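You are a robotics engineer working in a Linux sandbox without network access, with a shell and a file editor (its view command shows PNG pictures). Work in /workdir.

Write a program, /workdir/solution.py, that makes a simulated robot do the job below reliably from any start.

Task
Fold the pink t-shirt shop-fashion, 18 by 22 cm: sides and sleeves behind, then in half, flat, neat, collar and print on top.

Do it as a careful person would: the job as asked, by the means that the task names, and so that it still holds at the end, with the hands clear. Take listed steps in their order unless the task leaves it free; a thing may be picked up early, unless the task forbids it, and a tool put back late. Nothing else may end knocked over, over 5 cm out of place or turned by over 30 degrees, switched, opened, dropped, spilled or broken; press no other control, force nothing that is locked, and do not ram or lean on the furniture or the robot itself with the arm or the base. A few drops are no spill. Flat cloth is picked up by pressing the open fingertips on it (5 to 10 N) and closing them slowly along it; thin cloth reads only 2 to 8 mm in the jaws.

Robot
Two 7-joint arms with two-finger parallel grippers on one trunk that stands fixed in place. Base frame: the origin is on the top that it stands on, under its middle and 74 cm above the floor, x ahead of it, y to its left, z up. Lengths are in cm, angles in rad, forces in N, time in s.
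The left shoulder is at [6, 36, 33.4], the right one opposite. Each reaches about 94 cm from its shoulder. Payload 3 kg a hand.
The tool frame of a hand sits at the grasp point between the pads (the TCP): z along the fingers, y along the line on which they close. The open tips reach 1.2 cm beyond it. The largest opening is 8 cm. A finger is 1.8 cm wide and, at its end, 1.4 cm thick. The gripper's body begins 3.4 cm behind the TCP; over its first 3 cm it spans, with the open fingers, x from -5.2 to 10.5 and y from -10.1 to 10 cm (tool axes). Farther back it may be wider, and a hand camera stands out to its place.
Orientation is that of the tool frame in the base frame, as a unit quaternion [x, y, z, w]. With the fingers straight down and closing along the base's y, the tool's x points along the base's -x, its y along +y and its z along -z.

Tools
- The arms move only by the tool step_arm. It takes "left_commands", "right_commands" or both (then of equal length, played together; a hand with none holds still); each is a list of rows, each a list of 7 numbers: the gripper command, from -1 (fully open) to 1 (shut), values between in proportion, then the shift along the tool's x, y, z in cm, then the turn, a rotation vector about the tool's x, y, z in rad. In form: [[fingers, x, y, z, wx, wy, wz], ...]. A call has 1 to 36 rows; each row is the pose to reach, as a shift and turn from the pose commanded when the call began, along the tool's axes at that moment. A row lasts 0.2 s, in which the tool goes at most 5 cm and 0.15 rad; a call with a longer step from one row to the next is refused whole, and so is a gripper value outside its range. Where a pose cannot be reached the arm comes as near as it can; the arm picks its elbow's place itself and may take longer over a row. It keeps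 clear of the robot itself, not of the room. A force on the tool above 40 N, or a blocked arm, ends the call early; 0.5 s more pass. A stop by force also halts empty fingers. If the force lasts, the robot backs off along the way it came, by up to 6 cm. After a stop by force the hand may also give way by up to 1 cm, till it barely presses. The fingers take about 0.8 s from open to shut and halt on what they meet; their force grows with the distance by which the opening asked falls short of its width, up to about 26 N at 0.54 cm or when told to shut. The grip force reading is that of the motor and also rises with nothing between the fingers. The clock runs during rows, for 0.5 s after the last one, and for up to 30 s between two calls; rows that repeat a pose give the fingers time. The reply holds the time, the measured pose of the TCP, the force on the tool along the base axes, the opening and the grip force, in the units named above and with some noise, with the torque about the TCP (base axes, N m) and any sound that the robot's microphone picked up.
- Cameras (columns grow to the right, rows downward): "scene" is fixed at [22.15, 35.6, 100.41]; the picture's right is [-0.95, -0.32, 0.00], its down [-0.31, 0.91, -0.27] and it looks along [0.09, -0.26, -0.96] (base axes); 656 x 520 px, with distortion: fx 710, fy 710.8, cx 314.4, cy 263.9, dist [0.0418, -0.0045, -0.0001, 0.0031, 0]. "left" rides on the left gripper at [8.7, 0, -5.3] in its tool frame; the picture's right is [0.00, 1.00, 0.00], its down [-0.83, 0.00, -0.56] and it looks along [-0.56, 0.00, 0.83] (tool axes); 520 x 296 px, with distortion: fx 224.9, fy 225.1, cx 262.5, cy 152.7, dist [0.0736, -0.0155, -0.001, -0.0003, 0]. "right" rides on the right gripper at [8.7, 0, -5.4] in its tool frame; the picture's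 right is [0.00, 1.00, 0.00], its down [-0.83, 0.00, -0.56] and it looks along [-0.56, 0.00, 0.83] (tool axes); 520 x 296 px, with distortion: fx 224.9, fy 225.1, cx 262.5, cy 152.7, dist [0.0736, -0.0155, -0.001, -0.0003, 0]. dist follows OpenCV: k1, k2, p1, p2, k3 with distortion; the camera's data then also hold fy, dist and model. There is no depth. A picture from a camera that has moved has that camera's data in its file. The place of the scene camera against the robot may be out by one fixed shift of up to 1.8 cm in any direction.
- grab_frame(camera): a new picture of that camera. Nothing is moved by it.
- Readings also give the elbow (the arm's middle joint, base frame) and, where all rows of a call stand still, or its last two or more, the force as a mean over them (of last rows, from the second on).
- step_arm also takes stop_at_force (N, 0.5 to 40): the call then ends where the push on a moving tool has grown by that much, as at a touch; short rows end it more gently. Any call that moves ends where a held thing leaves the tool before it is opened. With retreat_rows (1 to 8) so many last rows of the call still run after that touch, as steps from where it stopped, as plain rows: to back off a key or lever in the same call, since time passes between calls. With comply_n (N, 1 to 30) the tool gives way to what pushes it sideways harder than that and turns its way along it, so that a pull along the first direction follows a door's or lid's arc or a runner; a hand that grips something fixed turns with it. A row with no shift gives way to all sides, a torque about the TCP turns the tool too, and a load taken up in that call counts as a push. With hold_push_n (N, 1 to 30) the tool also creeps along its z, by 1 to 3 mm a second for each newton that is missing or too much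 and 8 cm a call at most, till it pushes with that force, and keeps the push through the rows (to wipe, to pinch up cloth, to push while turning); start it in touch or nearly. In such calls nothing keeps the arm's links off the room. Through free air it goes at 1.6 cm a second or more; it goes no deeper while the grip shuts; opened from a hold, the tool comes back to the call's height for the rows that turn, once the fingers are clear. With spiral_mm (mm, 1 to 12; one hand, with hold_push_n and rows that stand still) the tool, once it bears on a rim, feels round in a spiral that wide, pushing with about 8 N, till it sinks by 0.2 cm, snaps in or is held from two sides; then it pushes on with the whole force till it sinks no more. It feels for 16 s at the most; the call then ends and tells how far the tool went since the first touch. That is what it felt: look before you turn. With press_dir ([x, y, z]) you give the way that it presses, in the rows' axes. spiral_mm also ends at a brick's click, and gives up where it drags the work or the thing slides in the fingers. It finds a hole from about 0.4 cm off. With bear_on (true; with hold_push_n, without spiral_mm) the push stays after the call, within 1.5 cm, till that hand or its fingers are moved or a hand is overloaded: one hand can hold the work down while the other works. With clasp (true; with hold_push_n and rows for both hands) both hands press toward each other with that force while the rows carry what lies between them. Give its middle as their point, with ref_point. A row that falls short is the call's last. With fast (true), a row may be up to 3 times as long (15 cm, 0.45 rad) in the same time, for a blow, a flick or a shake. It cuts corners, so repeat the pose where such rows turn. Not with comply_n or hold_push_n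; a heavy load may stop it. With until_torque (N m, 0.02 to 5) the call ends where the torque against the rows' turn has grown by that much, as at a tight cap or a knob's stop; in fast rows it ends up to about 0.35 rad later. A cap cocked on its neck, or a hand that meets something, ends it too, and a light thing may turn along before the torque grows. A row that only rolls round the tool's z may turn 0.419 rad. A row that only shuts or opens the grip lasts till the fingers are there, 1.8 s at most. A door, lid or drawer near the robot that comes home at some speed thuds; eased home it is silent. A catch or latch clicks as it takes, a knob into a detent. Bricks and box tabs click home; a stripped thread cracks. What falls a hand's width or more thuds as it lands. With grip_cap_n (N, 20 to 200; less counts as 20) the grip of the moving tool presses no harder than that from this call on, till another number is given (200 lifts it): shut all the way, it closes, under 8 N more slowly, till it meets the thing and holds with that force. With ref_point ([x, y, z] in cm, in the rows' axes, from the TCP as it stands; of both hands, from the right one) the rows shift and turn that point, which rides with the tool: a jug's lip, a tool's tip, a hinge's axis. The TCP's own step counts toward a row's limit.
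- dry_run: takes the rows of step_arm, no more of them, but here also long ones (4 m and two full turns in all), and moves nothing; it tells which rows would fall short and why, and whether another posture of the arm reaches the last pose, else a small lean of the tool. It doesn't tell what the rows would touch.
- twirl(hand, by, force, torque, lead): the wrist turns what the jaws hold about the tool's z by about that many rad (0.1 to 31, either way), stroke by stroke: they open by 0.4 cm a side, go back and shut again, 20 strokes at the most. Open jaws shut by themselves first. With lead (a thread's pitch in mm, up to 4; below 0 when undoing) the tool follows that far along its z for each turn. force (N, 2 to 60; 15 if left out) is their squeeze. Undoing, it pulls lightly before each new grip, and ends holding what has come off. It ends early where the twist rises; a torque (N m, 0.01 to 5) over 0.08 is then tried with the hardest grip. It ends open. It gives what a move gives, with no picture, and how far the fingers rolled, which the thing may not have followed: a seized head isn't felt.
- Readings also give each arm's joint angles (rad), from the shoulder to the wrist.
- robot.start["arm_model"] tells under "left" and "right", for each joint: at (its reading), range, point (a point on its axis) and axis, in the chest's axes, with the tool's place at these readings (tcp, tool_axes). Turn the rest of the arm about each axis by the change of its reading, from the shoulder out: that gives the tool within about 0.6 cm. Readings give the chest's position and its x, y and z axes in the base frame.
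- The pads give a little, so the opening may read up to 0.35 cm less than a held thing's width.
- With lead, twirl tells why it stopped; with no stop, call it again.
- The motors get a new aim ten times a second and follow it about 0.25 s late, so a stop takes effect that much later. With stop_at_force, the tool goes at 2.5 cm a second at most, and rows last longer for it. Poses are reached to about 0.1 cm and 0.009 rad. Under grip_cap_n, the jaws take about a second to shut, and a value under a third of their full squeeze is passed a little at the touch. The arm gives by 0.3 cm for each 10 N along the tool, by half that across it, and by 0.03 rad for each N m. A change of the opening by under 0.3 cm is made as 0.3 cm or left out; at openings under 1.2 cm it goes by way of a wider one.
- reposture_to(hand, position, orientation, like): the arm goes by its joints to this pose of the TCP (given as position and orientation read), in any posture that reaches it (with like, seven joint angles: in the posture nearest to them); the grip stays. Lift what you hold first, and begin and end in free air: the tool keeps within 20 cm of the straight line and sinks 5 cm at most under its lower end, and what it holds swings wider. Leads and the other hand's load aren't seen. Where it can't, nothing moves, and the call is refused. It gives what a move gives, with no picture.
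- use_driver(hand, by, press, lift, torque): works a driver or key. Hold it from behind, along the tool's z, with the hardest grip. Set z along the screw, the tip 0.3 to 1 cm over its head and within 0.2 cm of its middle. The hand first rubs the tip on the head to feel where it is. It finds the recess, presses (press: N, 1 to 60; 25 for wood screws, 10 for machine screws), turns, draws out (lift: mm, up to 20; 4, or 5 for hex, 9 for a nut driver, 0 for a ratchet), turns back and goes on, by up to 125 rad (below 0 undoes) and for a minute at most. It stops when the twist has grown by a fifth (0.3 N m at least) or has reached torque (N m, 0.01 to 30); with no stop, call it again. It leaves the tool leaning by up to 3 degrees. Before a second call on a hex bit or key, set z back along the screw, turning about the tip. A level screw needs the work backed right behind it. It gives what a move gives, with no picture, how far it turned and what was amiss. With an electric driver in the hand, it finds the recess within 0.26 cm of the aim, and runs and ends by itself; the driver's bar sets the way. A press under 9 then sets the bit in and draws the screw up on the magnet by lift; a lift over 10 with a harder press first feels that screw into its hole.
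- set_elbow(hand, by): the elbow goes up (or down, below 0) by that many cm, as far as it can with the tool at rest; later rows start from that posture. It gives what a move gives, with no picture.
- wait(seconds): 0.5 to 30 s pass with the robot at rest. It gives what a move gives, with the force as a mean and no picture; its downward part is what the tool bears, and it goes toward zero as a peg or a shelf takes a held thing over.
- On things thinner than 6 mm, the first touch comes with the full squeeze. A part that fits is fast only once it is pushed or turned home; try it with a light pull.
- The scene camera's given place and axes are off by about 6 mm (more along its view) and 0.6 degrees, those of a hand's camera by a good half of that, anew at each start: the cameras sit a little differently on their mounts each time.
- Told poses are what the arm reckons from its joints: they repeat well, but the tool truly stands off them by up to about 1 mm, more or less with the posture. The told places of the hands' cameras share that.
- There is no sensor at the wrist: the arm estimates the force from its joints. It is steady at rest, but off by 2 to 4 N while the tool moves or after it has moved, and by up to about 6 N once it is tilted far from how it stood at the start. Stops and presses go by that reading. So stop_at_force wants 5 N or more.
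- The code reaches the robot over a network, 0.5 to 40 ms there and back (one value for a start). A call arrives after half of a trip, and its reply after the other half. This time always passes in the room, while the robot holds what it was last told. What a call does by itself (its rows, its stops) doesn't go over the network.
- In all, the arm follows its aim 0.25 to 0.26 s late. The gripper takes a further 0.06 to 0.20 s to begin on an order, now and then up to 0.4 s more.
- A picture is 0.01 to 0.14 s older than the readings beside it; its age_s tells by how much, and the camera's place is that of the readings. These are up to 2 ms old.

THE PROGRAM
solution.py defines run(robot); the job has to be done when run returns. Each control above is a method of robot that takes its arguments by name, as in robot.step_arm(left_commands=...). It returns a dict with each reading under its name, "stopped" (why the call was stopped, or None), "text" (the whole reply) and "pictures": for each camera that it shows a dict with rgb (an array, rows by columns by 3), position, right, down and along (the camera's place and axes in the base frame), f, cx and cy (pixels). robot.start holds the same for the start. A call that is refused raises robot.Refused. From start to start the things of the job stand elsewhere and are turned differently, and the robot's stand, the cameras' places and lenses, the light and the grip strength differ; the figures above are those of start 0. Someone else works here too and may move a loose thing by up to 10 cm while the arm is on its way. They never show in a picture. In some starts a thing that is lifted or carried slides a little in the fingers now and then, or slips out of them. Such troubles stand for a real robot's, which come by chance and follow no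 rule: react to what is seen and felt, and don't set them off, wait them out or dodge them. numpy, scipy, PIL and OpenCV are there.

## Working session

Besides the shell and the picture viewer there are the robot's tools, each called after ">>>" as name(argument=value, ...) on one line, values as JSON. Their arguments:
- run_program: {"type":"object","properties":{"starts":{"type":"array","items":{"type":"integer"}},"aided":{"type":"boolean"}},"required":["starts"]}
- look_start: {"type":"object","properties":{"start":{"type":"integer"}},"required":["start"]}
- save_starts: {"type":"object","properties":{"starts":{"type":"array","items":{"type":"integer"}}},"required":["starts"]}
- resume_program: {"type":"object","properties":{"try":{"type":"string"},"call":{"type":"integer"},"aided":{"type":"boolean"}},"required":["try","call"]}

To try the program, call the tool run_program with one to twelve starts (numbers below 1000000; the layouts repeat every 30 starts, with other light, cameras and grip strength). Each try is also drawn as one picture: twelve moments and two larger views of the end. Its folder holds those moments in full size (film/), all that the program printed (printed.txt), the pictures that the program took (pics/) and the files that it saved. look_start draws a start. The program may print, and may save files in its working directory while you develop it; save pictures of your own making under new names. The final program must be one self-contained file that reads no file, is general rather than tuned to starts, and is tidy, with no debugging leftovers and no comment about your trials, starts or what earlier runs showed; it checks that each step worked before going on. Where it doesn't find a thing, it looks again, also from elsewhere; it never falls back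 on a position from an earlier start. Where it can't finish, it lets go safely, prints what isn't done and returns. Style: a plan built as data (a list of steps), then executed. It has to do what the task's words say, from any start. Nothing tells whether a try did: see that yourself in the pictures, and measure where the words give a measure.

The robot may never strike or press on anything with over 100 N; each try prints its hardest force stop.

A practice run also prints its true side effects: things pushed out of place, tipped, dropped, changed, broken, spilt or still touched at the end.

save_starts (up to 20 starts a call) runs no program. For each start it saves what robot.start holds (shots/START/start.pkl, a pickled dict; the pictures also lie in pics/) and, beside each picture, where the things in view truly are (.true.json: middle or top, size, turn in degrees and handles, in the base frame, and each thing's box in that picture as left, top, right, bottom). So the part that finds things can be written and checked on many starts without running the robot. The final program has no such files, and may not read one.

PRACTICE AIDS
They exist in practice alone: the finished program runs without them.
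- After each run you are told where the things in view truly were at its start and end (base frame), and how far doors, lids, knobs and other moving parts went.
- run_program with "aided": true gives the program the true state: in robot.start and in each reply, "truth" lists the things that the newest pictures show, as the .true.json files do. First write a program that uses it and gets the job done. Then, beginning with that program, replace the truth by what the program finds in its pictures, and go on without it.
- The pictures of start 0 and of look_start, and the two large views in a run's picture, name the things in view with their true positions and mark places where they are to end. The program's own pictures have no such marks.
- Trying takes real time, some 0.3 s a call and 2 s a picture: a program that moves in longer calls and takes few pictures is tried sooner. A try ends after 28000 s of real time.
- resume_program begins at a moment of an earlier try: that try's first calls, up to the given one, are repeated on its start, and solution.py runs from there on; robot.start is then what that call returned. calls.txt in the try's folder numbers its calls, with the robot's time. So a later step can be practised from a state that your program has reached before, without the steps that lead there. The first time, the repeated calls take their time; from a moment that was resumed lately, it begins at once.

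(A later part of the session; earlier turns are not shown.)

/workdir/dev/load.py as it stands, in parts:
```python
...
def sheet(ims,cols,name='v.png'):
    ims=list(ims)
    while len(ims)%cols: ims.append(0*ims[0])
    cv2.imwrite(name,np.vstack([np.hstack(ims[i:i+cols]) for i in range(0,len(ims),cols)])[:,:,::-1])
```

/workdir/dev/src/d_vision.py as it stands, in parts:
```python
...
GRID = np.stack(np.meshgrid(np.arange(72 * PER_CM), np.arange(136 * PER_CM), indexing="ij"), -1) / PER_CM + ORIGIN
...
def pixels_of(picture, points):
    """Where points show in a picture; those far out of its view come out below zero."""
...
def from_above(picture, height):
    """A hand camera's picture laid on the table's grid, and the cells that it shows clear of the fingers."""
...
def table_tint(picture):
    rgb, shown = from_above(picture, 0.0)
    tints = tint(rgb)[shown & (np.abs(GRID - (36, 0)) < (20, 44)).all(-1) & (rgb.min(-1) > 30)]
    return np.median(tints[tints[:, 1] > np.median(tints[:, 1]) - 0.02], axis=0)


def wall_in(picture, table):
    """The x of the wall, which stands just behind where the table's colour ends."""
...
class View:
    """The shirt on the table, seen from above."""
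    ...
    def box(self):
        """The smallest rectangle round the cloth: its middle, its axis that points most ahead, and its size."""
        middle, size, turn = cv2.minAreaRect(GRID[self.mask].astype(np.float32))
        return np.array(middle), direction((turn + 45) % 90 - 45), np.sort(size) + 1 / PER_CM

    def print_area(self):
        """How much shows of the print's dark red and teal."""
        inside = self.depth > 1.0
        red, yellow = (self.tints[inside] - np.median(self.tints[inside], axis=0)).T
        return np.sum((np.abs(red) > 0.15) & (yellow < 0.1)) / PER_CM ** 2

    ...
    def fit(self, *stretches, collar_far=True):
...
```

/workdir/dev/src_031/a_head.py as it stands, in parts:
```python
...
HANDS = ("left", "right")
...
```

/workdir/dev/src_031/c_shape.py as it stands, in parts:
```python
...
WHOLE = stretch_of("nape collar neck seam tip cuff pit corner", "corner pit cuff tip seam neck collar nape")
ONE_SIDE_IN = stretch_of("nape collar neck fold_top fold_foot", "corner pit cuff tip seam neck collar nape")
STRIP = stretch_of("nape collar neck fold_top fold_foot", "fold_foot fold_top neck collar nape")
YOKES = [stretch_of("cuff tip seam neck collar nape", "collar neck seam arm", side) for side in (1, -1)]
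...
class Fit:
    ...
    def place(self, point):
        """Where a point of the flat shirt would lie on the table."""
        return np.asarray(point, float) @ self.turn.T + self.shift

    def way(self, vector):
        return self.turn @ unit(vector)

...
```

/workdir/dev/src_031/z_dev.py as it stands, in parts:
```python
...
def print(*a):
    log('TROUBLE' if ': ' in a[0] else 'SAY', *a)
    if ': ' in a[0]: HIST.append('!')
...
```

>>> run_program(starts=[120,121,122,123,124,125,126,127,128,129,134,143], aided=false)

```text
start 120: the program ran to its end; ended at 2039 s after 1088 calls; force stops 1, the hardest at 40 N; side effects: none; picture: runs/031_start120/film.png
truly, at the start (base frame, cm): pink t-shirt middle [28.0, 33.8, 2.2], its own corners (two of the hem, then the upper outer ends) [[31.8, 29.7, 0.3], [27.3, 34.0, 0.2], [32.9, 38.8, 0.1], [18.4, 26.1, 0.2]], the middle of its top edge [23.3, 37.1, 0.2], 22% lying open; gear clock leaflet middle [50.3, 76.5, 9.3], turned -90.0 degrees
truly, at the end (base frame, cm): pink t-shirt middle [31.1, -4.3, 0.7], its own corners (two of the hem, then the upper outer ends) [[19.5, 22.1, 1.4], [39.9, -0.3, 1.3], [28.9, -28.8, 2.0], [47.0, 7.1, 0.1]], the middle of its top edge [42.1, -16.8, 0.2], 60% lying open
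fold the right side behind: a hand would come too near the wall
fold the right side behind: the arms cannot get at the shirt
fold the right side behind: a hand fell short of its aim
spread the shirt out: a hand would come too near the wall
Not done: lay it flat on its face, fold the left side behind, fold the right side behind, fold it in half, pat it flat

start 121: the program ran to its end; ended at 266 s after 143 calls; force stops 0; side effects: none; picture: runs/031_start121/film.png
truly, at the start (base frame, cm): pink t-shirt middle [29.3, 36.5, 2.2], its own corners (two of the hem, then the upper outer ends) [[33.5, 32.9, 0.3], [28.6, 36.6, 0.2], [33.5, 42.1, 0.1], [20.7, 27.7, 0.2]], the middle of its top edge [24.1, 39.2, 0.2], 22% lying open; gear clock leaflet middle [55.4, 81.5, 9.3], turned -90.0 degrees
truly, at the end (base frame, cm): pink t-shirt middle [40.4, 0.7, 1.1], its own corners (two of the hem, then the upper outer ends) [[29.6, -1.6, 1.5], [32.1, 5.3, 1.0], [38.6, -2.0, 1.3], [39.5, 4.0, 0.5]], the middle of its top edge [28.7, 0.5, 1.3], 27% lying open
The shirt is folded.

start 122: the program ran to its end; ended at 189 s after 104 calls; force stops 0; side effects: none; picture: runs/031_start122/film.png
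truly, at the start (base frame, cm): pink t-shirt middle [32.2, 25.9, 2.2], its own corners (two of the hem, then the upper outer ends) [[33.6, 20.5, 0.3], [31.7, 26.4, 0.2], [38.9, 27.9, 0.1], [20.1, 23.7, 0.2]], the middle of its top edge [29.7, 31.1, 0.2], 22% lying open; gear clock leaflet middle [60.3, 76.5, 9.3], turned -90.0 degrees
truly, at the end (base frame, cm): pink t-shirt middle [40.2, 1.7, 1.1], its own corners (two of the hem, then the upper outer ends) [[29.2, -1.4, 1.7], [28.9, 5.2, 1.0], [39.1, -2.6, 1.3], [40.5, 7.1, 0.9]], the middle of its top edge [30.7, 0.3, 0.7], 25% lying open
The shirt is folded.

start 123: the program ran to its end; ended at 240 s after 130 calls; force stops 0; side effects: none; picture: runs/031_start123/film.png
truly, at the start (base frame, cm): pink t-shirt middle [35.5, 28.7, 2.2], its own corners (two of the hem, then the upper outer ends) [[38.5, 24.0, 0.3], [34.9, 29.1, 0.2], [41.2, 32.8, 0.1], [24.7, 22.8, 0.2]], the middle of its top edge [31.4, 32.8, 0.2], 22% lying open; gear clock leaflet middle [60.3, 71.5, 9.3], turned -90.0 degrees
truly, at the end (base frame, cm): pink t-shirt middle [38.5, -2.0, 1.1], its own corners (two of the hem, then the upper outer ends) [[27.8, -4.3, 0.6], [28.8, 2.3, 1.1], [37.2, -6.5, 1.3], [35.3, 1.1, 0.7]], the middle of its top edge [27.8, -0.5, 0.8], 27% lying open
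The shirt is folded.

start 124: the program ran to its end; ended at 411 s after 210 calls; force stops 0; side effects: none; picture: runs/031_start124/film.png
truly, at the start (base frame, cm): pink t-shirt middle [33.5, 23.7, 2.2], its own corners (two of the hem, then the upper outer ends) [[37.1, 19.4, 0.3], [32.9, 24.0, 0.2], [38.7, 28.5, 0.1], [23.5, 16.6, 0.2]], the middle of its top edge [29.0, 27.3, 0.2], 22% lying open; gear clock leaflet middle [60.3, 71.5, 9.3], turned -90.0 degrees
truly, at the end (base frame, cm): pink t-shirt middle [39.1, 2.5, 1.2], its own corners (two of the hem, then the upper outer ends) [[29.5, -1.4, 1.0], [28.6, 5.3, 0.7], [37.5, 0.1, 0.9], [37.0, 6.5, 0.9]], the middle of its top edge [28.7, 3.2, 0.9], 25% lying open
The shirt is folded.

start 125: the program ran to its end; ended at 186 s after 103 calls; force stops 0; side effects: none; picture: runs/031_start125/film.png
truly, at the start (base frame, cm): pink t-shirt middle [25.8, 23.6, 2.2], its own corners (two of the hem, then the upper outer ends) [[28.3, 18.6, 0.3], [25.2, 24.0, 0.2], [31.9, 27.1, 0.1], [14.5, 18.8, 0.2]], the middle of its top edge [22.1, 28.1, 0.2], 22% lying open; gear clock leaflet middle [55.3, 71.5, 9.3], turned -90.0 degrees
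truly, at the end (base frame, cm): pink t-shirt middle [41.5, -0.3, 1.2], its own corners (two of the hem, then the upper outer ends) [[30.7, -3.3, 1.1], [30.7, 3.4, 1.1], [41.1, -4.2, 1.4], [43.1, -2.6, 0.6]], the middle of its top edge [31.1, 0.6, 0.8], 26% lying open
The shirt is folded.

start 126: the program ran to its end; ended at 409 s after 224 calls; force stops 0; side effects: none; picture: runs/031_start126/film.png
truly, at the start (base frame, cm): pink t-shirt middle [36.6, 26.9, 2.2], its own corners (two of the hem, then the upper outer ends) [[37.1, 21.4, 0.3], [36.2, 27.5, 0.2], [43.6, 27.9, 0.1], [24.3, 26.7, 0.2]], the middle of its top edge [34.9, 32.4, 0.2], 22% lying open; gear clock leaflet middle [60.4, 71.5, 9.3], turned -90.0 degrees
truly, at the end (base frame, cm): pink t-shirt middle [38.5, -2.9, 1.2], its own corners (two of the hem, then the upper outer ends) [[27.8, -3.3, 0.9], [29.0, 1.6, 1.3], [38.3, -6.6, 1.4], [34.8, 1.7, 0.9]], the middle of its top edge [28.7, -1.9, 0.8], 25% lying open
The shirt is folded.

start 127: the program ran to its end; ended at 269 s after 148 calls; force stops 0; side effects: none; picture: runs/031_start127/film.png
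truly, at the start (base frame, cm): pink t-shirt middle [33.1, 37.7, 2.2], its own corners (two of the hem, then the upper outer ends) [[36.2, 33.0, 0.3], [32.4, 38.0, 0.2], [38.6, 41.9, 0.1], [22.4, 31.4, 0.1]], the middle of its top edge [28.9, 41.6, 0.2], 22% lying open; gear clock leaflet middle [60.3, 76.5, 9.3], turned -90.0 degrees
truly, at the end (base frame, cm): pink t-shirt middle [39.5, -2.4, 1.1], its own corners (two of the hem, then the upper outer ends) [[28.0, -6.6, 1.4], [29.0, 1.7, 1.1], [38.7, -6.7, 1.2], [38.8, -0.2, 0.5]], the middle of its top edge [29.5, -0.9, 0.7], 27% lying open
The shirt is folded.

start 128: the program ran to its end; ended at 185 s after 103 calls; force stops 0; side effects: none; picture: runs/031_start128/film.png
truly, at the start (base frame, cm): pink t-shirt middle [29.0, 20.4, 2.2], its own corners (two of the hem, then the upper outer ends) [[30.3, 15.0, 0.3], [28.5, 20.9, 0.2], [35.7, 22.4, 0.1], [16.9, 18.3, 0.2]], the middle of its top edge [26.5, 25.6, 0.2], 22% lying open; gear clock leaflet middle [55.3, 71.5, 9.3], turned -90.0 degrees
truly, at the end (base frame, cm): pink t-shirt middle [40.3, 1.2, 1.3], its own corners (two of the hem, then the upper outer ends) [[31.7, -2.9, 1.0], [30.0, 4.9, 1.2], [39.1, -2.4, 1.2], [38.8, 4.0, 0.9]], the middle of its top edge [29.9, 1.7, 0.9], 25% lying open
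The shirt is folded.

start 129: the program ran to its end; ended at 349 s after 189 calls; force stops 0; side effects: none; picture: runs/031_start129/film.png
truly, at the start (base frame, cm): pink t-shirt middle [37.9, 26.1, 2.2], its own corners (two of the hem, then the upper outer ends) [[39.8, 20.8, 0.3], [37.4, 26.6, 0.2], [44.4, 28.8, 0.1], [26.1, 22.8, 0.1]], the middle of its top edge [34.9, 31.0, 0.2], 22% lying open; gear clock leaflet middle [60.3, 76.5, 9.3], turned -90.0 degrees
truly, at the end (base frame, cm): pink t-shirt middle [39.0, -3.1, 1.1], its own corners (two of the hem, then the upper outer ends) [[28.6, -6.0, 1.0], [29.8, 1.2, 1.4], [37.9, -5.9, 1.1], [38.9, -2.5, 0.6]], the middle of its top edge [28.7, -1.6, 0.8], 27% lying open
The shirt is folded.

start 134: the program ran to its end; ended at 525 s after 272 calls; force stops 0; side effects: none; picture: runs/031_start134/film.png
truly, at the start (base frame, cm): pink t-shirt middle [25.0, 52.8, 2.2], its own corners (two of the hem, then the upper outer ends) [[25.1, 47.2, 0.3], [24.6, 53.4, 0.2], [32.0, 53.3, 0.1], [12.7, 53.3, 0.2]], the middle of its top edge [23.6, 58.4, 0.2], 22% lying open
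truly, at the end (base frame, cm): pink t-shirt middle [40.5, -1.3, 1.2], its own corners (two of the hem, then the upper outer ends) [[28.5, -4.1, 1.1], [29.4, 1.9, 1.6], [40.4, -5.9, 1.3], [43.8, 1.4, 0.5]], the middle of its top edge [30.6, -1.7, 0.8], 27% lying open
The shirt is folded.

start 143: the program ran to its end; ended at 497 s after 279 calls; force stops 0; side effects: none; picture: runs/031_start143/film.png
truly, at the start (base frame, cm): pink t-shirt middle [31.9, 46.4, 2.2], its own corners (two of the hem, then the upper outer ends) [[34.8, 41.7, 0.3], [31.3, 46.7, 0.2], [37.6, 50.4, 0.1], [21.0, 40.7, 0.2]], the middle of its top edge [27.9, 50.5, 0.2], 22% lying open
truly, at the end (base frame, cm): pink t-shirt middle [40.3, -0.4, 1.2], its own corners (two of the hem, then the upper outer ends) [[29.6, -2.6, 0.7], [30.4, 3.9, 1.5], [38.5, -4.9, 1.3], [39.2, 4.9, 0.9]], the middle of its top edge [30.0, 0.1, 0.7], 25% lying open
The shirt is folded.
```

```bash
cd /workdir; ls runs | tail -15; ls runs/031_start121 runs/031_start121/pics runs/031_start121/film; ls runs/031_start120/pics | wc -l; cat dev/load.py; cat dev/ends.py
```

```text
028_start52
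029_start60
030_start52
031_start120
031_start121
031_start122
031_start123
031_start124
031_start125
031_start126
031_start127
031_start128
031_start129
031_start134
031_start143
runs/031_start121:
calls.txt
film
film.png
pics
printed.txt
solution.py

runs/031_start121/film:
00_0s.png
01_18s.png
02_40s.png
03_52s.png
04_76s.png
05_97s.png
06_116s.png
07_141s.png
08_169s.png
09_188s.png
10_230s.png
11_266s.png

runs/031_start121/pics:
000_left.json
000_left.png
000_right.json
000_right.png
000_scene.json
000_scene.png
005_left.json
005_left.png
006_right.json
006_right.png
011_left.json
011_left.png
022_right.json
022_right.png
025_right.json
025_right.png
033_left.json
033_left.png
035_left.json
035_left.png
046_left.json
046_left.png
047_right.json
047_right.png
051_left.json
051_left.png
052_right.json
052_right.png
066_left.json
066_left.png
067_right.json
067_right.png
072_left.json
072_left.png
082_right.json
082_right.png
084_right.json
084_right.png
095_left.json
095_left.png
096_right.json
096_right.png
099_left.json
099_left.png
100_right.json
100_right.png
113_left.json
113_left.png
114_right.json
114_right.png
117_left.json
117_left.png
118_right.json
118_right.png
127_left.json
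127_left.png
128_right.json
128_right.png
132_right.json
132_right.png
133_left.json
133_left.png
142_left.json
142_left.png
143_right.json
143_right.png
147_left.json
147_left.png
148_right.json
148_right.png
153_left.json
153_left.png
154_right.json
154_right.png
162_left.json
162_left.png
163_right.json
163_right.png
172_left.json
172_left.png
173_right.json
173_right.png
528
import os,glob,pickle,time,sys; os.chdir('/workdir/dev')
for _f in sorted(glob.glob('src/[a-f]_*.py')): exec(open(_f).read())
def pk(f): return pickle.load(open(f,'rb'))
def sheet(ims,cols,name='v.png'):
    ims=list(ims)
    while len(ims)%cols: ims.append(0*ims[0])
    cv2.imwrite(name,np.vstack([np.hstack(ims[i:i+cols]) for i in range(0,len(ims),cols)])[:,:,::-1])
import cv2,glob,sys,numpy as np
ims=[]; cols=int(sys.argv[2]); sc=float(sys.argv[3])
for d in sorted(glob.glob(f'/workdir/runs/{sys.argv[1]}_start*'),key=lambda d:int(d.split('start')[-1])):
    for f in sorted(glob.glob(d+'/end_*.png')):
        im=cv2.imread(f)[35:215,150:385]; im=np.clip(im*(175/np.percentile(im[...,2],80)),0,255).astype(np.uint8); im=cv2.resize(im,None,fx=sc,fy=sc,interpolation=cv2.INTER_CUBIC); cv2.putText(im,d.split('start')[-1]+':'+f[-6:-4],(5,22),0,.7,(0,0,255),2); ims.append(im)
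while len(ims)%cols: ims.append(0*ims[0])
cv2.imwrite('/workdir/dev/v.png',np.vstack([np.hstack(ims[i:i+cols]) for i in range(0,len(ims),cols)]))
```

View /workdir/runs/031_start121/film.png

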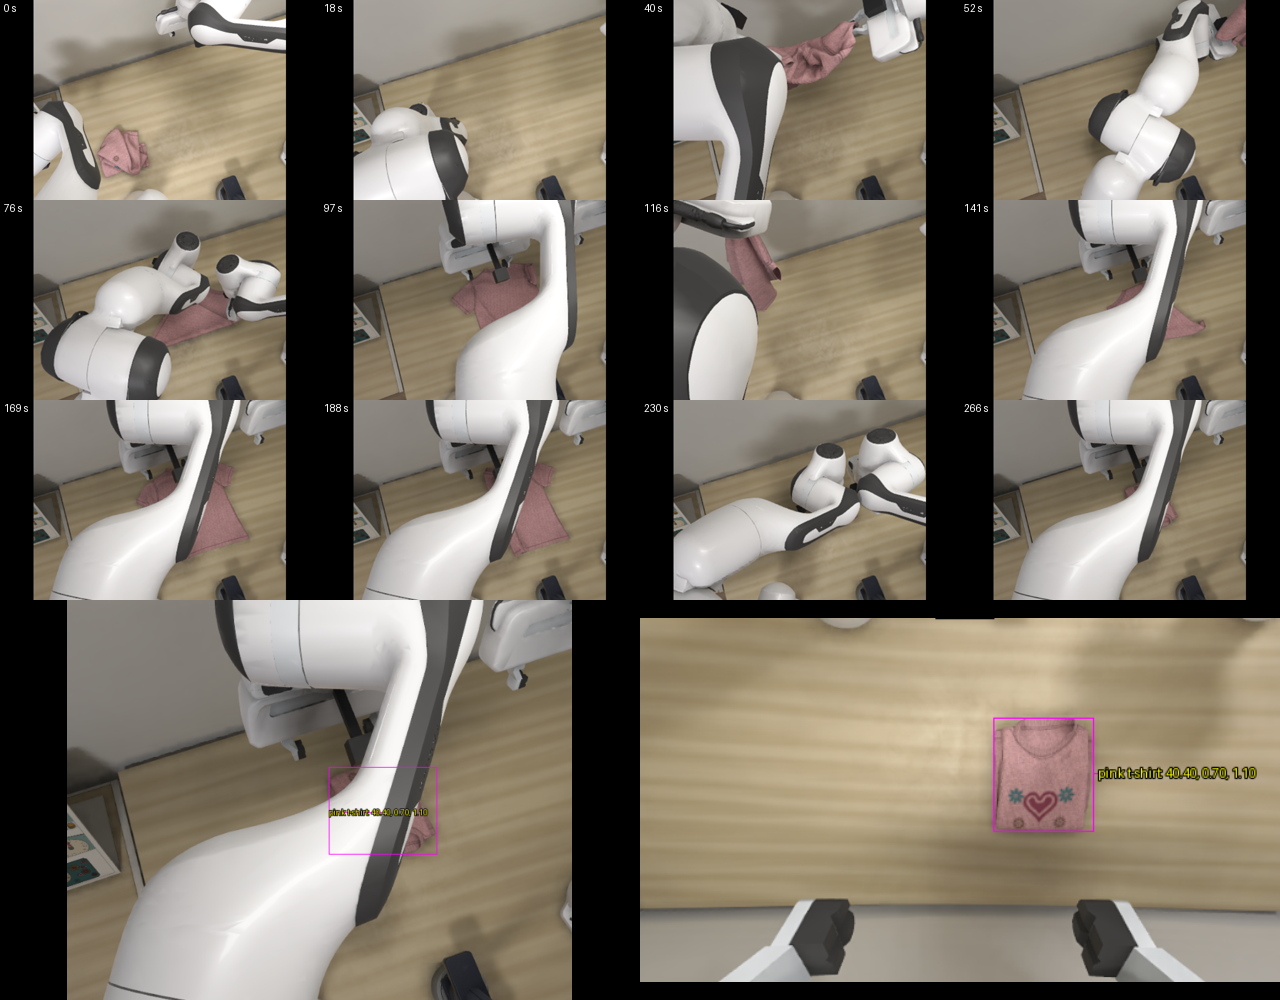

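```bash
cd /workdir/dev; cat ../runs/031_start121/pics/173_right.json; echo; head -30 ../runs/031_start120/calls.txt | cut -c1-220; cat > pv.py <<'EOF'
exec(open('/workdir/dev/load.py').read())
import json
def pic(f):
    d=json.load(open(f[:-4]+'.json')); d['rgb']=cv2.imread(f)[:,:,::-1].copy()
    return d
def looks(run):
    """pairs of top-view pictures"""
    fs=sorted(glob.glob(f'/workdir/runs/{run}/pics/*_left.png'),key=lambda f:int(os.path.basename(f).split('_')[0]))
    out=[]
    for f in fs:
        n=int(os.path.basename(f).split('_')[0]); g=glob.glob(f'/workdir/runs/{run}/pics/{n+1:03d}_right.png')
        if n and g:
            p=json.load(open(f[:-4]+'.json'))
            if abs(p['position'][2]-57)<1.5: out.append((n,{'left':f,'right':g[0]}))
    return out
def load(pair): return {h:pic(f) for h,f in pair.items()}
def top_rgb(P,h=0.5):
    t,w=0,1e-6
    for p in P.values():
        rgb,shown=from_above(p,h); k=shown*np.exp(-np.sum((GRID-p['position'][:2])**2,-1)/15**2); t=t+k[...,None]*rgb; w=w+k
    return (t/w[...,None]).clip(0,255).astype(np.uint8)
def flip(im): return np.ascontiguousarray(im[::-1,::-1])
EOF
cat > fe.py <<'EOF'
exec(open('/workdir/dev/pv.py').read())
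ims=[]
for d in sorted(sum((glob.glob(f'/workdir/runs/{r}_start*') for r in sys.argv[1].split(',')),[]),key=lambda d:int(d.split('start')[-1])):
    run=os.path.basename(d); L=looks(run); P0=load(L[0][1]); T={h:table_tint(P0[h]) for h in HANDS}; P=load(L[-1][1])
    v=View(P,T,2.0); m,a,(w,l)=v.box()
    print(run,'looks',len(L),'size %.1f x %.1f fill %.2f print %.0f'%(w,l,v.area/w/l,v.print_area()))
    p=P['left' if m[1]>0 else 'right']
    g=np.stack(np.meshgrid(np.arange(16,-16,-.1),np.arange(16,-16,-.1),indexing='ij'),-1)+m
    px=pixels_of(p,np.dstack([g,np.full(g.shape[:2],2.0)])).astype(np.float32)
    im=cv2.remap(p['rgb'],px[...,0],px[...,1],cv2.INTER_CUBIC); im=np.clip(im*(190/np.percentile(im[...,0],80)),0,255).astype(np.uint8)
    cv2.putText(im,'%s %.1fx%.1f'%(run.split('start')[-1],w,l),(5,22),0,.7,(255,0,0),2); ims.append(im)
sheet(ims,4)
EOF
python fe.py 031
```

```text
{"position": [35.05, -14.55, 57.02], "right": [0.0007, 1.0, -0.0016], "down": [0.9825, -0.0003, 0.1866], "along": [0.1866, -0.0018, -0.9825], "f": 224.9, "cx": 262.5, "cy": 152.7, "fy": 225.1, "dist": [0.0736, -0.0155, -0.001, -0.0003, 0], "model": "radial", "age_s": 0.037}
1 3.8 s step_arm
2 5.6 s reposture_to
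3 6.3 s step_arm
4 6.4 s grab_frame
5 6.4 s grab_frame
6 8.4 s step_arm
7 8.4 s dry_run
8 12.6 s step_arm
9 12.6 s grab_frame
10 14.0 s step_arm
11 15.5 s step_arm
12 17.0 s step_arm
13 18.5 s step_arm
14 20.2 s step_arm
15 26.1 s step_arm
16 28.7 s reposture_to
17 30.6 s step_arm
18 30.6 s grab_frame
19 31.8 s step_arm
20 31.8 s grab_frame
21 39.5 s step_arm
22 41.6 s step_arm
23 45.5 s step_arm
24 47.5 s reposture_to
25 49.4 s step_arm
26 49.4 s grab_frame
27 50.8 s step_arm
28 50.8 s grab_frame
29 58.5 s step_arm
30 63.6 s step_arm
031_start120 looks 52 size 26.6 x 51.5 fill 0.62 print 0
031_start121 looks 9 size 18.9 x 22.1 fill 0.92 print 26
031_start122 looks 7 size 18.8 x 21.0 fill 0.95 print 34
031_start123 looks 8 size 18.8 x 21.2 fill 0.94 print 35
031_start124 looks 12 size 18.6 x 21.6 fill 0.91 print 31
031_start125 looks 7 size 19.1 x 21.2 fill 0.93 print 31
031_start126 looks 12 size 18.2 x 21.0 fill 0.92 print 32
031_start127 looks 9 size 19.1 x 21.6 fill 0.92 print 31
031_start128 looks 7 size 18.5 x 21.6 fill 0.92 print 33
031_start129 looks 10 size 19.2 x 21.0 fill 0.94 print 28
031_start134 looks 16 size 19.8 x 21.5 fill 0.93 print 25
031_start143 looks 15 size 18.5 x 21.2 fill 0.93 print 29
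```

View /workdir/dev/v.png

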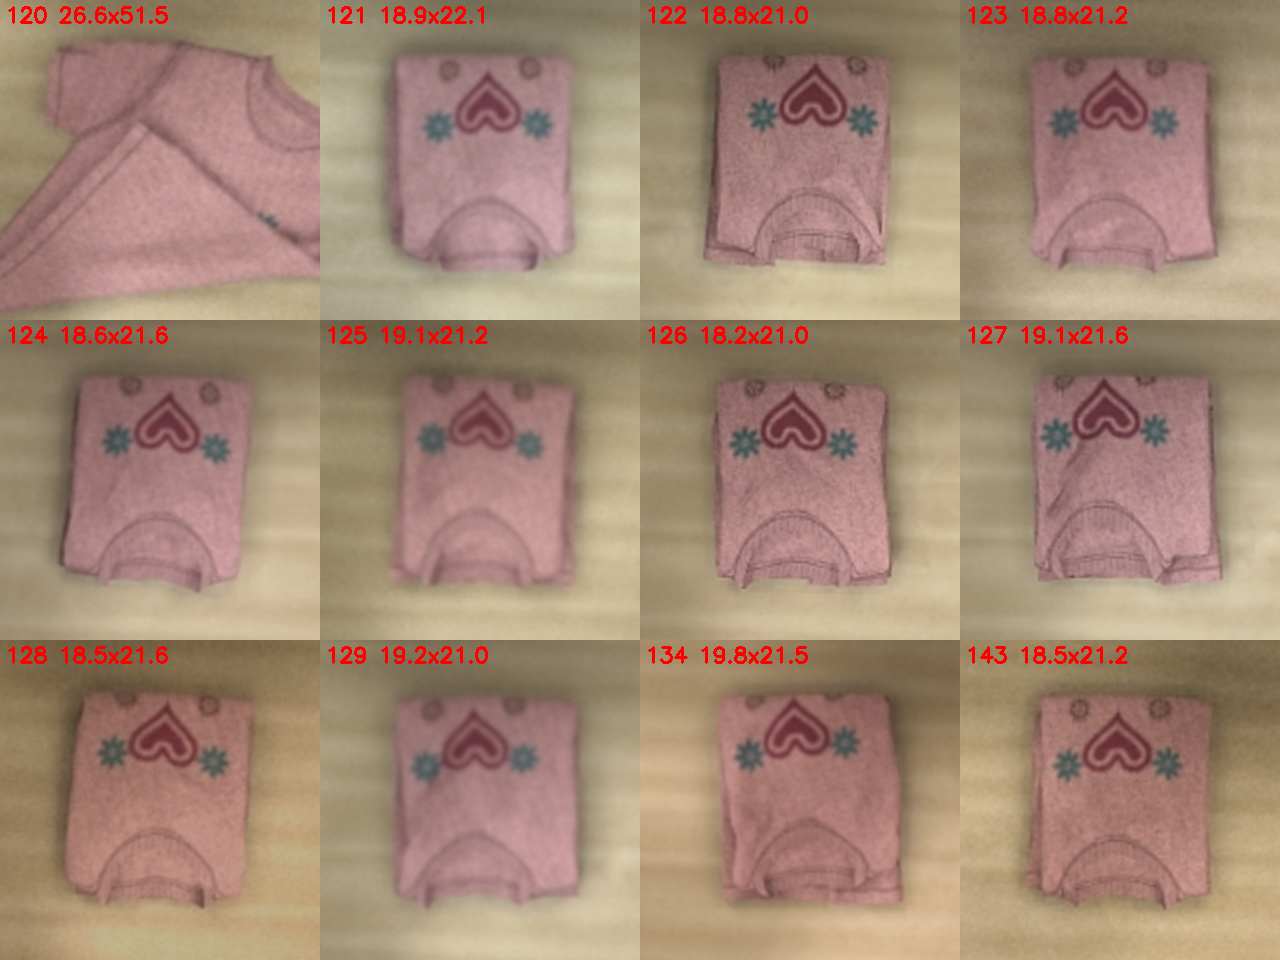

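```bash
cd /workdir/dev; cat > seq.py <<'EOF'
exec(open('/workdir/dev/pv.py').read())
run=sys.argv[1]; L=looks(run); P0=load(L[0][1]); T={h:table_tint(P0[h]) for h in HANDS}
wall=min(wall_in(P0[h],T[h]) for h in HANDS); print('wall',wall)
a,b=int(sys.argv[2]),int(sys.argv[3]); ims=[]
for i,(n,pair) in list(enumerate(L))[a:b]:
    P=load(pair); v=View(P,T)
    fits=[v.fit(o) for o in (WHOLE,ONE_SIDE_IN,STRIP)]; y=v.fit(*YOKES,collar_far=False)
    best=min(fits,key=lambda f:f.error)
    print(i,n,'area %.0f print %.0f yoke %.2f'%(v.area,v.print_area(),y.error),' '.join('%.2f'%f.error for f in fits),'top',best.place((0,0)).round(1),'way',best.way((0,-1)).round(2))
    im=flip(top_rgb(P)[:240,100:440]); im=np.clip(im*(190/np.percentile(im[...,0],80)),0,255).astype(np.uint8); im=cv2.resize(im,None,fx=.9,fy=.9)
    cv2.putText(im,'%d (%d)'%(i,n),(5,22),0,.7,(255,0,0),2); ims.append(im)
sheet(ims,5)
EOF
python seq.py 031_start120 0 26; cp v.png v1.png;  python seq.py 031_start120 26 52; cat ../runs/031_start120/printed.txt
```

```text
wall 63.75
0 5 area 337 print 0 yoke 5.47 11.58 9.43 7.85 top [46.4 46.3] way [0.82 0.57]
1 49 area 842 print 0 yoke 0.64 6.90 4.38 3.37 top [42.1 16.3] way [0.32 0.95]
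2 69 area 1232 print 0 yoke 0.69 2.30 2.95 4.62 top [57.6  3.2] way [1.  0.1]
3 99 area 968 print 0 yoke 0.48 5.67 3.15 3.40 top [ 44.1 -11.5] way [ 0.33 -0.95]
4 117 area 1350 print 0 yoke 0.52 1.30 2.59 4.80 top [54.9 -0.5] way [1.   0.02]
5 143 area 916 print 0 yoke 0.60 6.16 4.45 3.18 top [45.4 10.5] way [0.45 0.89]
6 160 area 1372 print 0 yoke 0.54 1.15 2.56 4.83 top [55.  0.] way [ 1.   -0.07]
7 177 area 1025 print 0 yoke 1.74 4.26 1.16 2.83 top [55.4 -0.7] way [ 1.  -0.1]
8 195 area 736 print 0 yoke 1.71 7.87 4.35 0.84 top [55.4 -1.1] way [ 1.   -0.09]
9 216 area 426 print 23 yoke 4.37 10.52 8.35 6.92 top [ 48.9 -12.7] way [ 0.68 -0.73]
10 265 area 761 print 0 yoke 1.34 7.23 4.72 3.39 top [ 39.8 -19.9] way [ 0.41 -0.91]
11 290 area 854 print 0 yoke 0.53 6.72 4.16 3.37 top [ 40.9 -12.8] way [ 0.34 -0.94]
12 307 area 1220 print 23 yoke 1.16 2.42 2.95 4.41 top [56.5 -2.6] way [ 0.99 -0.11]
13 331 area 956 print 24 yoke 0.41 5.89 3.34 3.20 top [46.8 13.1] way [0.54 0.84]
14 364 area 710 print 0 yoke 1.56 7.38 5.23 3.92 top [43.7  7.3] way [0.59 0.81]
15 388 area 894 print 0 yoke 0.65 6.45 3.75 3.37 top [44.5 17.2] way [0.43 0.9 ]
16 404 area 1251 print 0 yoke 1.70 2.48 3.08 4.43 top [54.9  0.6] way [ 1.   -0.05]
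17 428 area 801 print 0 yoke 1.50 7.36 4.80 2.46 top [ 33.7 -16.2] way [ 0.18 -0.98]
18 458 area 707 print 0 yoke 1.46 7.85 5.02 3.35 top [ 42.7 -14.5] way [ 0.5  -0.87]
19 482 area 726 print 0 yoke 1.54 8.02 5.25 2.81 top [ 37.5 -16.8] way [ 0.23 -0.97]
20 506 area 571 print 0 yoke 1.91 9.22 6.59 3.70 top [32.4 16.7] way [0.16 0.99]
21 529 area 1073 print 22 yoke 0.34 5.22 3.06 3.67 top [ 47.8 -15.5] way [ 0.42 -0.91]
22 552 area 1027 print 0 yoke 0.41 5.53 2.99 3.52 top [ 44.3 -12.9] way [ 0.34 -0.94]
23 568 area 1356 print 0 yoke 0.57 1.37 2.76 4.88 top [54.9  0.1] way [1.   0.03]
24 583 area 1011 print 0 yoke 1.68 4.45 1.35 2.89 top [55.1 -0.4] way [1.   0.02]
25 594 area 1024 print 0 yoke 1.72 4.41 1.22 2.88 top [54.5  0.1] way [1.   0.04]
wall 63.75
26 615 area 694 print 0 yoke 1.53 8.08 4.59 1.24 top [55.5 -2.1] way [ 1.   -0.05]
27 632 area 400 print 26 yoke 4.69 10.78 8.59 7.21 top [ 49.7 -14.6] way [ 0.72 -0.7 ]
28 642 area 406 print 28 yoke 4.64 10.71 8.52 7.14 top [ 49.7 -14.8] way [ 0.71 -0.7 ]
29 675 area 502 print 0 yoke 1.95 9.77 7.06 3.99 top [ 34.1 -18.8] way [ 0.22 -0.98]
30 708 area 668 print 0 yoke 1.56 8.62 6.16 3.18 top [37.5 22.2] way [0.3  0.95]
31 739 area 821 print 0 yoke 1.14 6.84 4.67 3.62 top [41.5 21.1] way [0.43 0.9 ]
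32 762 area 842 print 0 yoke 0.96 6.67 4.32 3.62 top [ 42.1 -12.5] way [ 0.33 -0.95]
33 785 area 740 print 0 yoke 1.78 7.91 4.75 2.41 top [ 35.8 -13.8] way [ 0.2  -0.98]
34 818 area 941 print 0 yoke 0.39 6.04 3.62 3.46 top [ 47.9 -13.4] way [ 0.49 -0.87]
35 835 area 1389 print 0 yoke 0.52 1.23 2.80 4.96 top [54.8 -0.8] way [1.   0.03]
36 851 area 1030 print 0 yoke 1.68 4.17 1.19 2.88 top [54.9 -1.3] way [1.   0.02]
37 871 area 695 print 0 yoke 1.57 8.13 4.62 1.16 top [55.7 -1.6] way [1.   0.01]
38 889 area 408 print 24 yoke 4.48 10.74 8.56 7.11 top [ 48.7 -16. ] way [ 0.72 -0.69]
39 897 area 415 print 27 yoke 4.43 10.66 8.45 7.06 top [ 49.8 -14.9] way [ 0.76 -0.65]
40 921 area 712 print 0 yoke 1.47 7.72 5.22 3.20 top [ 34.4 -15.3] way [ 0.25 -0.97]
41 965 area 672 print 0 yoke 1.17 8.32 5.69 2.45 top [ 30.3 -22.3] way [ 0.09 -1.  ]
42 987 area 953 print 0 yoke 0.55 5.80 3.31 3.20 top [46.5 15.9] way [0.54 0.84]
43 1004 area 1339 print 0 yoke 0.46 1.36 2.58 4.78 top [55.2  0.7] way [ 1.   -0.04]
44 1021 area 1026 print 0 yoke 1.67 4.26 1.09 2.75 top [55.5  0.7] way [ 1.   -0.05]
45 1033 area 1027 print 0 yoke 1.64 4.25 1.07 2.75 top [55.4  0.8] way [ 1.   -0.04]
46 1051 area 701 print 0 yoke 1.57 8.12 4.58 1.02 top [55.4  0.4] way [ 1.   -0.06]
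47 1070 area 410 print 23 yoke 4.50 10.62 8.26 7.02 top [ 53.  -10.2] way [ 0.8 -0.6]
48 1078 area 416 print 25 yoke 4.46 10.55 8.20 6.95 top [ 52.4 -10.7] way [ 0.78 -0.63]
49 1086 area 418 print 26 yoke 4.42 10.53 8.18 6.94 top [ 52.3 -10.8] way [ 0.77 -0.64]
50 1131 area 353 print 0 yoke 2.89 11.15 8.20 5.84 top [62.6 -0.2] way [ 0.99 -0.12]
51 1155 area 881 print 0 yoke 0.56 6.53 4.30 3.49 top [43.  11.5] way [0.39 0.92]
fold the right side behind: a hand would come too near the wall
fold the right side behind: the arms cannot get at the shirt
fold the right side behind: a hand fell short of its aim
spread the shirt out: a hand would come too near the wall
Not done: lay it flat on its face, fold the left side behind, fold the right side behind, fold it in half, pat it flat
```

View /workdir/dev/v1.png

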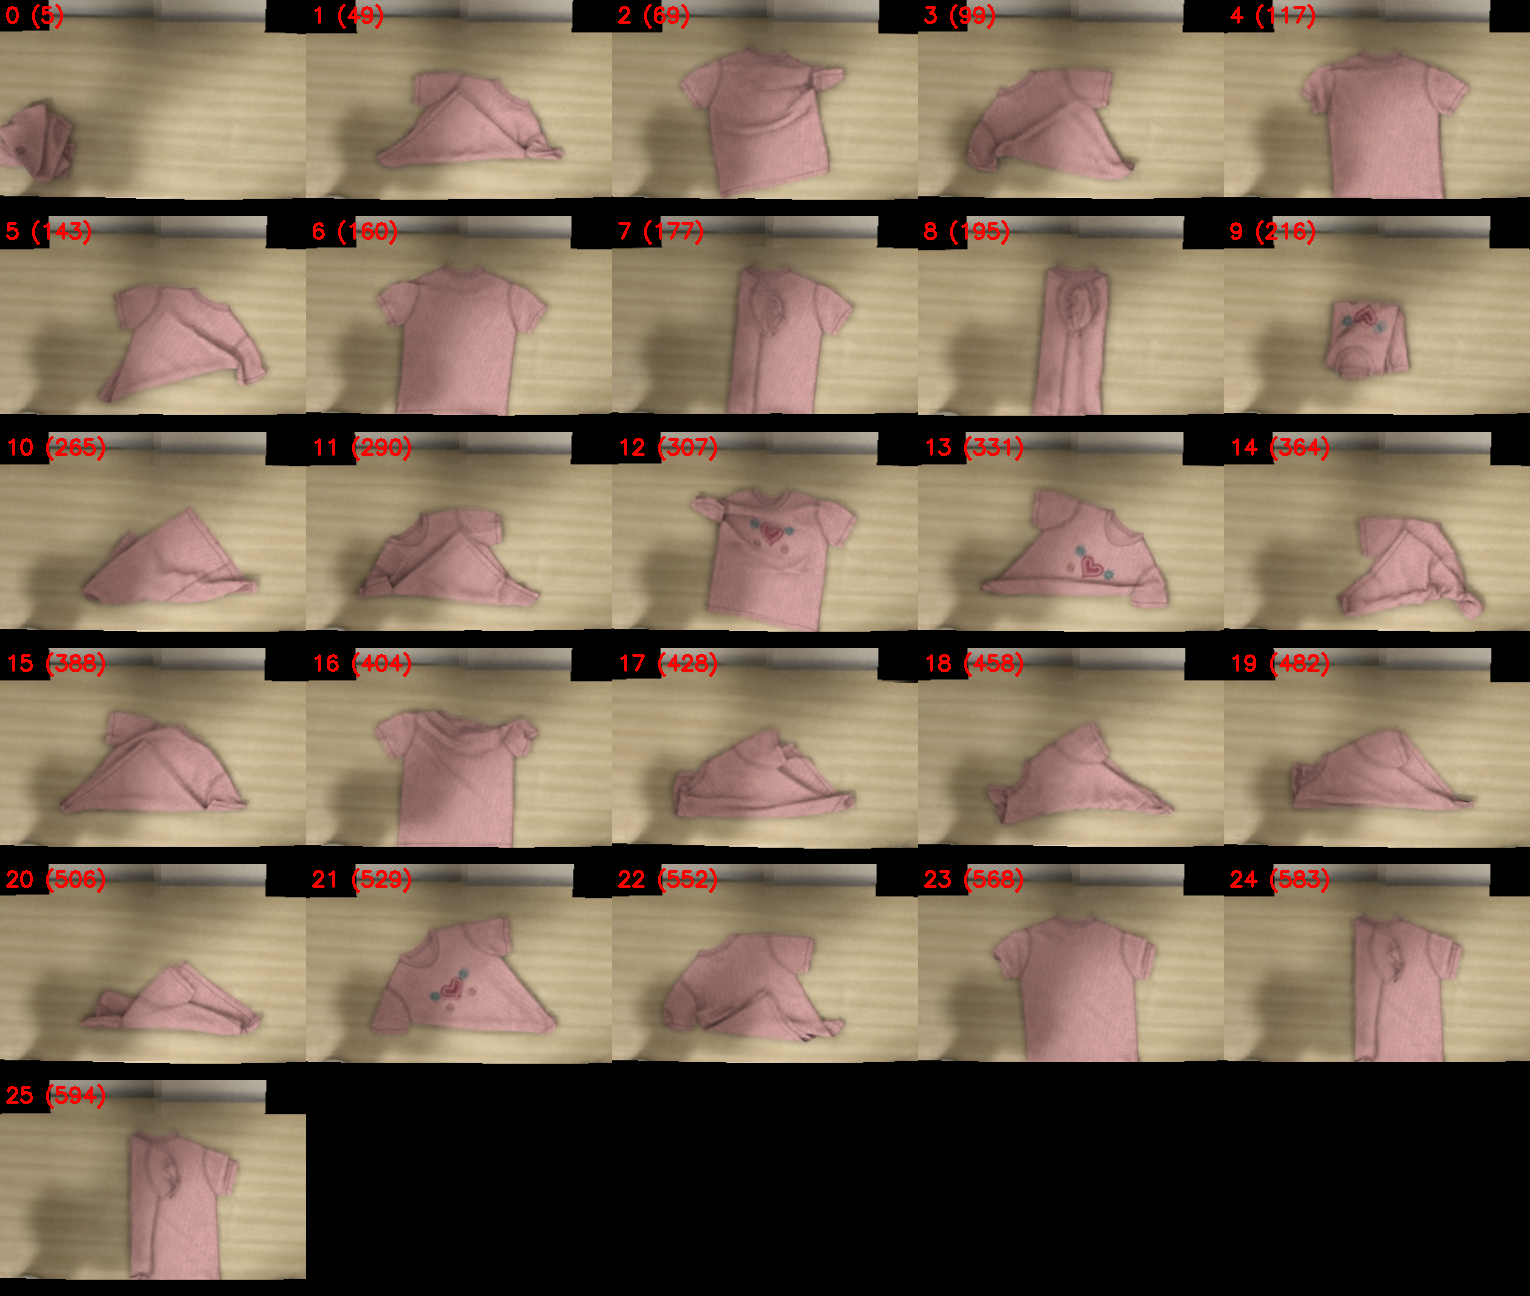

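View /workdir/dev/v.png

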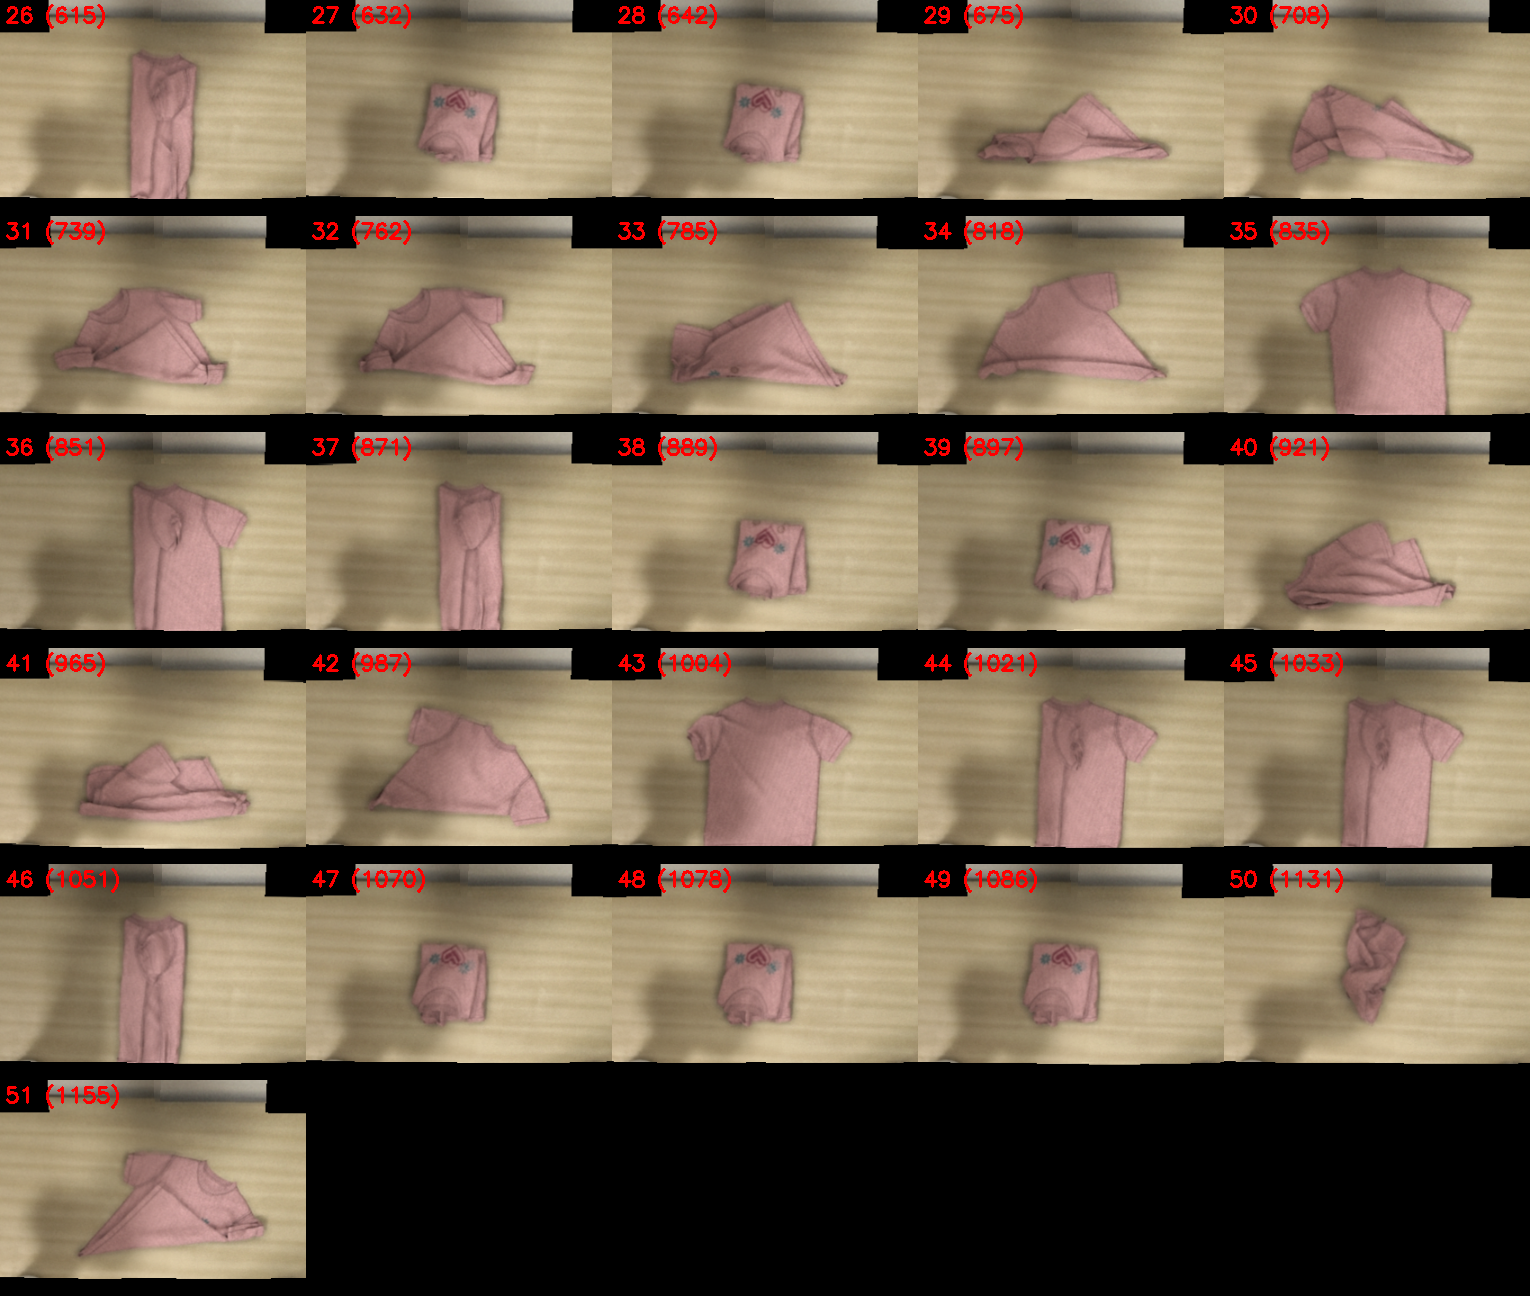

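```bash
cd /workdir/dev; ls ../runs/031_start120/pics | grep png | awk -F_ '($1>=195&&$1<=217)||($1>=615&&$1<=633)||($1>=871&&$1<=890)||($1>=1051&&$1<=1071)' | sort -n | tr '\n' ' '; cat > hv.py <<'EOF'
exec(open('/workdir/dev/pv.py').read())
run=sys.argv[1]; ims=[]
for rng in sys.argv[2:]:
    a,b=map(int,rng.split('-'))
    fs=[f for f in glob.glob(f'/workdir/runs/{run}/pics/*.png') if a<=int(os.path.basename(f).split('_')[0])<=b]
    for f in sorted(fs,key=lambda f:int(os.path.basename(f).split('_')[0])):
        p=pic(f); im=p['rgb']; im=np.clip(im*(190/np.percentile(im[...,0],80)),0,255).astype(np.uint8)
        cv2.putText(im,os.path.basename(f)[:-4]+' '+str(np.round(p['position'],1)),(5,22),0,.6,(255,0,0),2); ims.append(cv2.resize(im,None,fx=.75,fy=.75))
sheet(ims,4)
EOF
python hv.py 031_start120 197-215 617-631 873-888 1053-1069
```

```text
195_left.png 196_right.png 200_left.png 201_right.png 207_left.png 208_right.png 216_left.png 217_right.png 615_left.png 616_right.png 619_left.png 620_right.png 625_left.png 626_right.png 632_left.png 633_right.png 871_left.png 872_right.png 875_left.png 876_right.png 881_left.png 882_right.png 889_left.png 890_right.png 1051_left.png 1052_right.png 1055_left.png 1056_right.png 1062_left.png 1063_right.png 1070_left.png 1071_right.png 
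```

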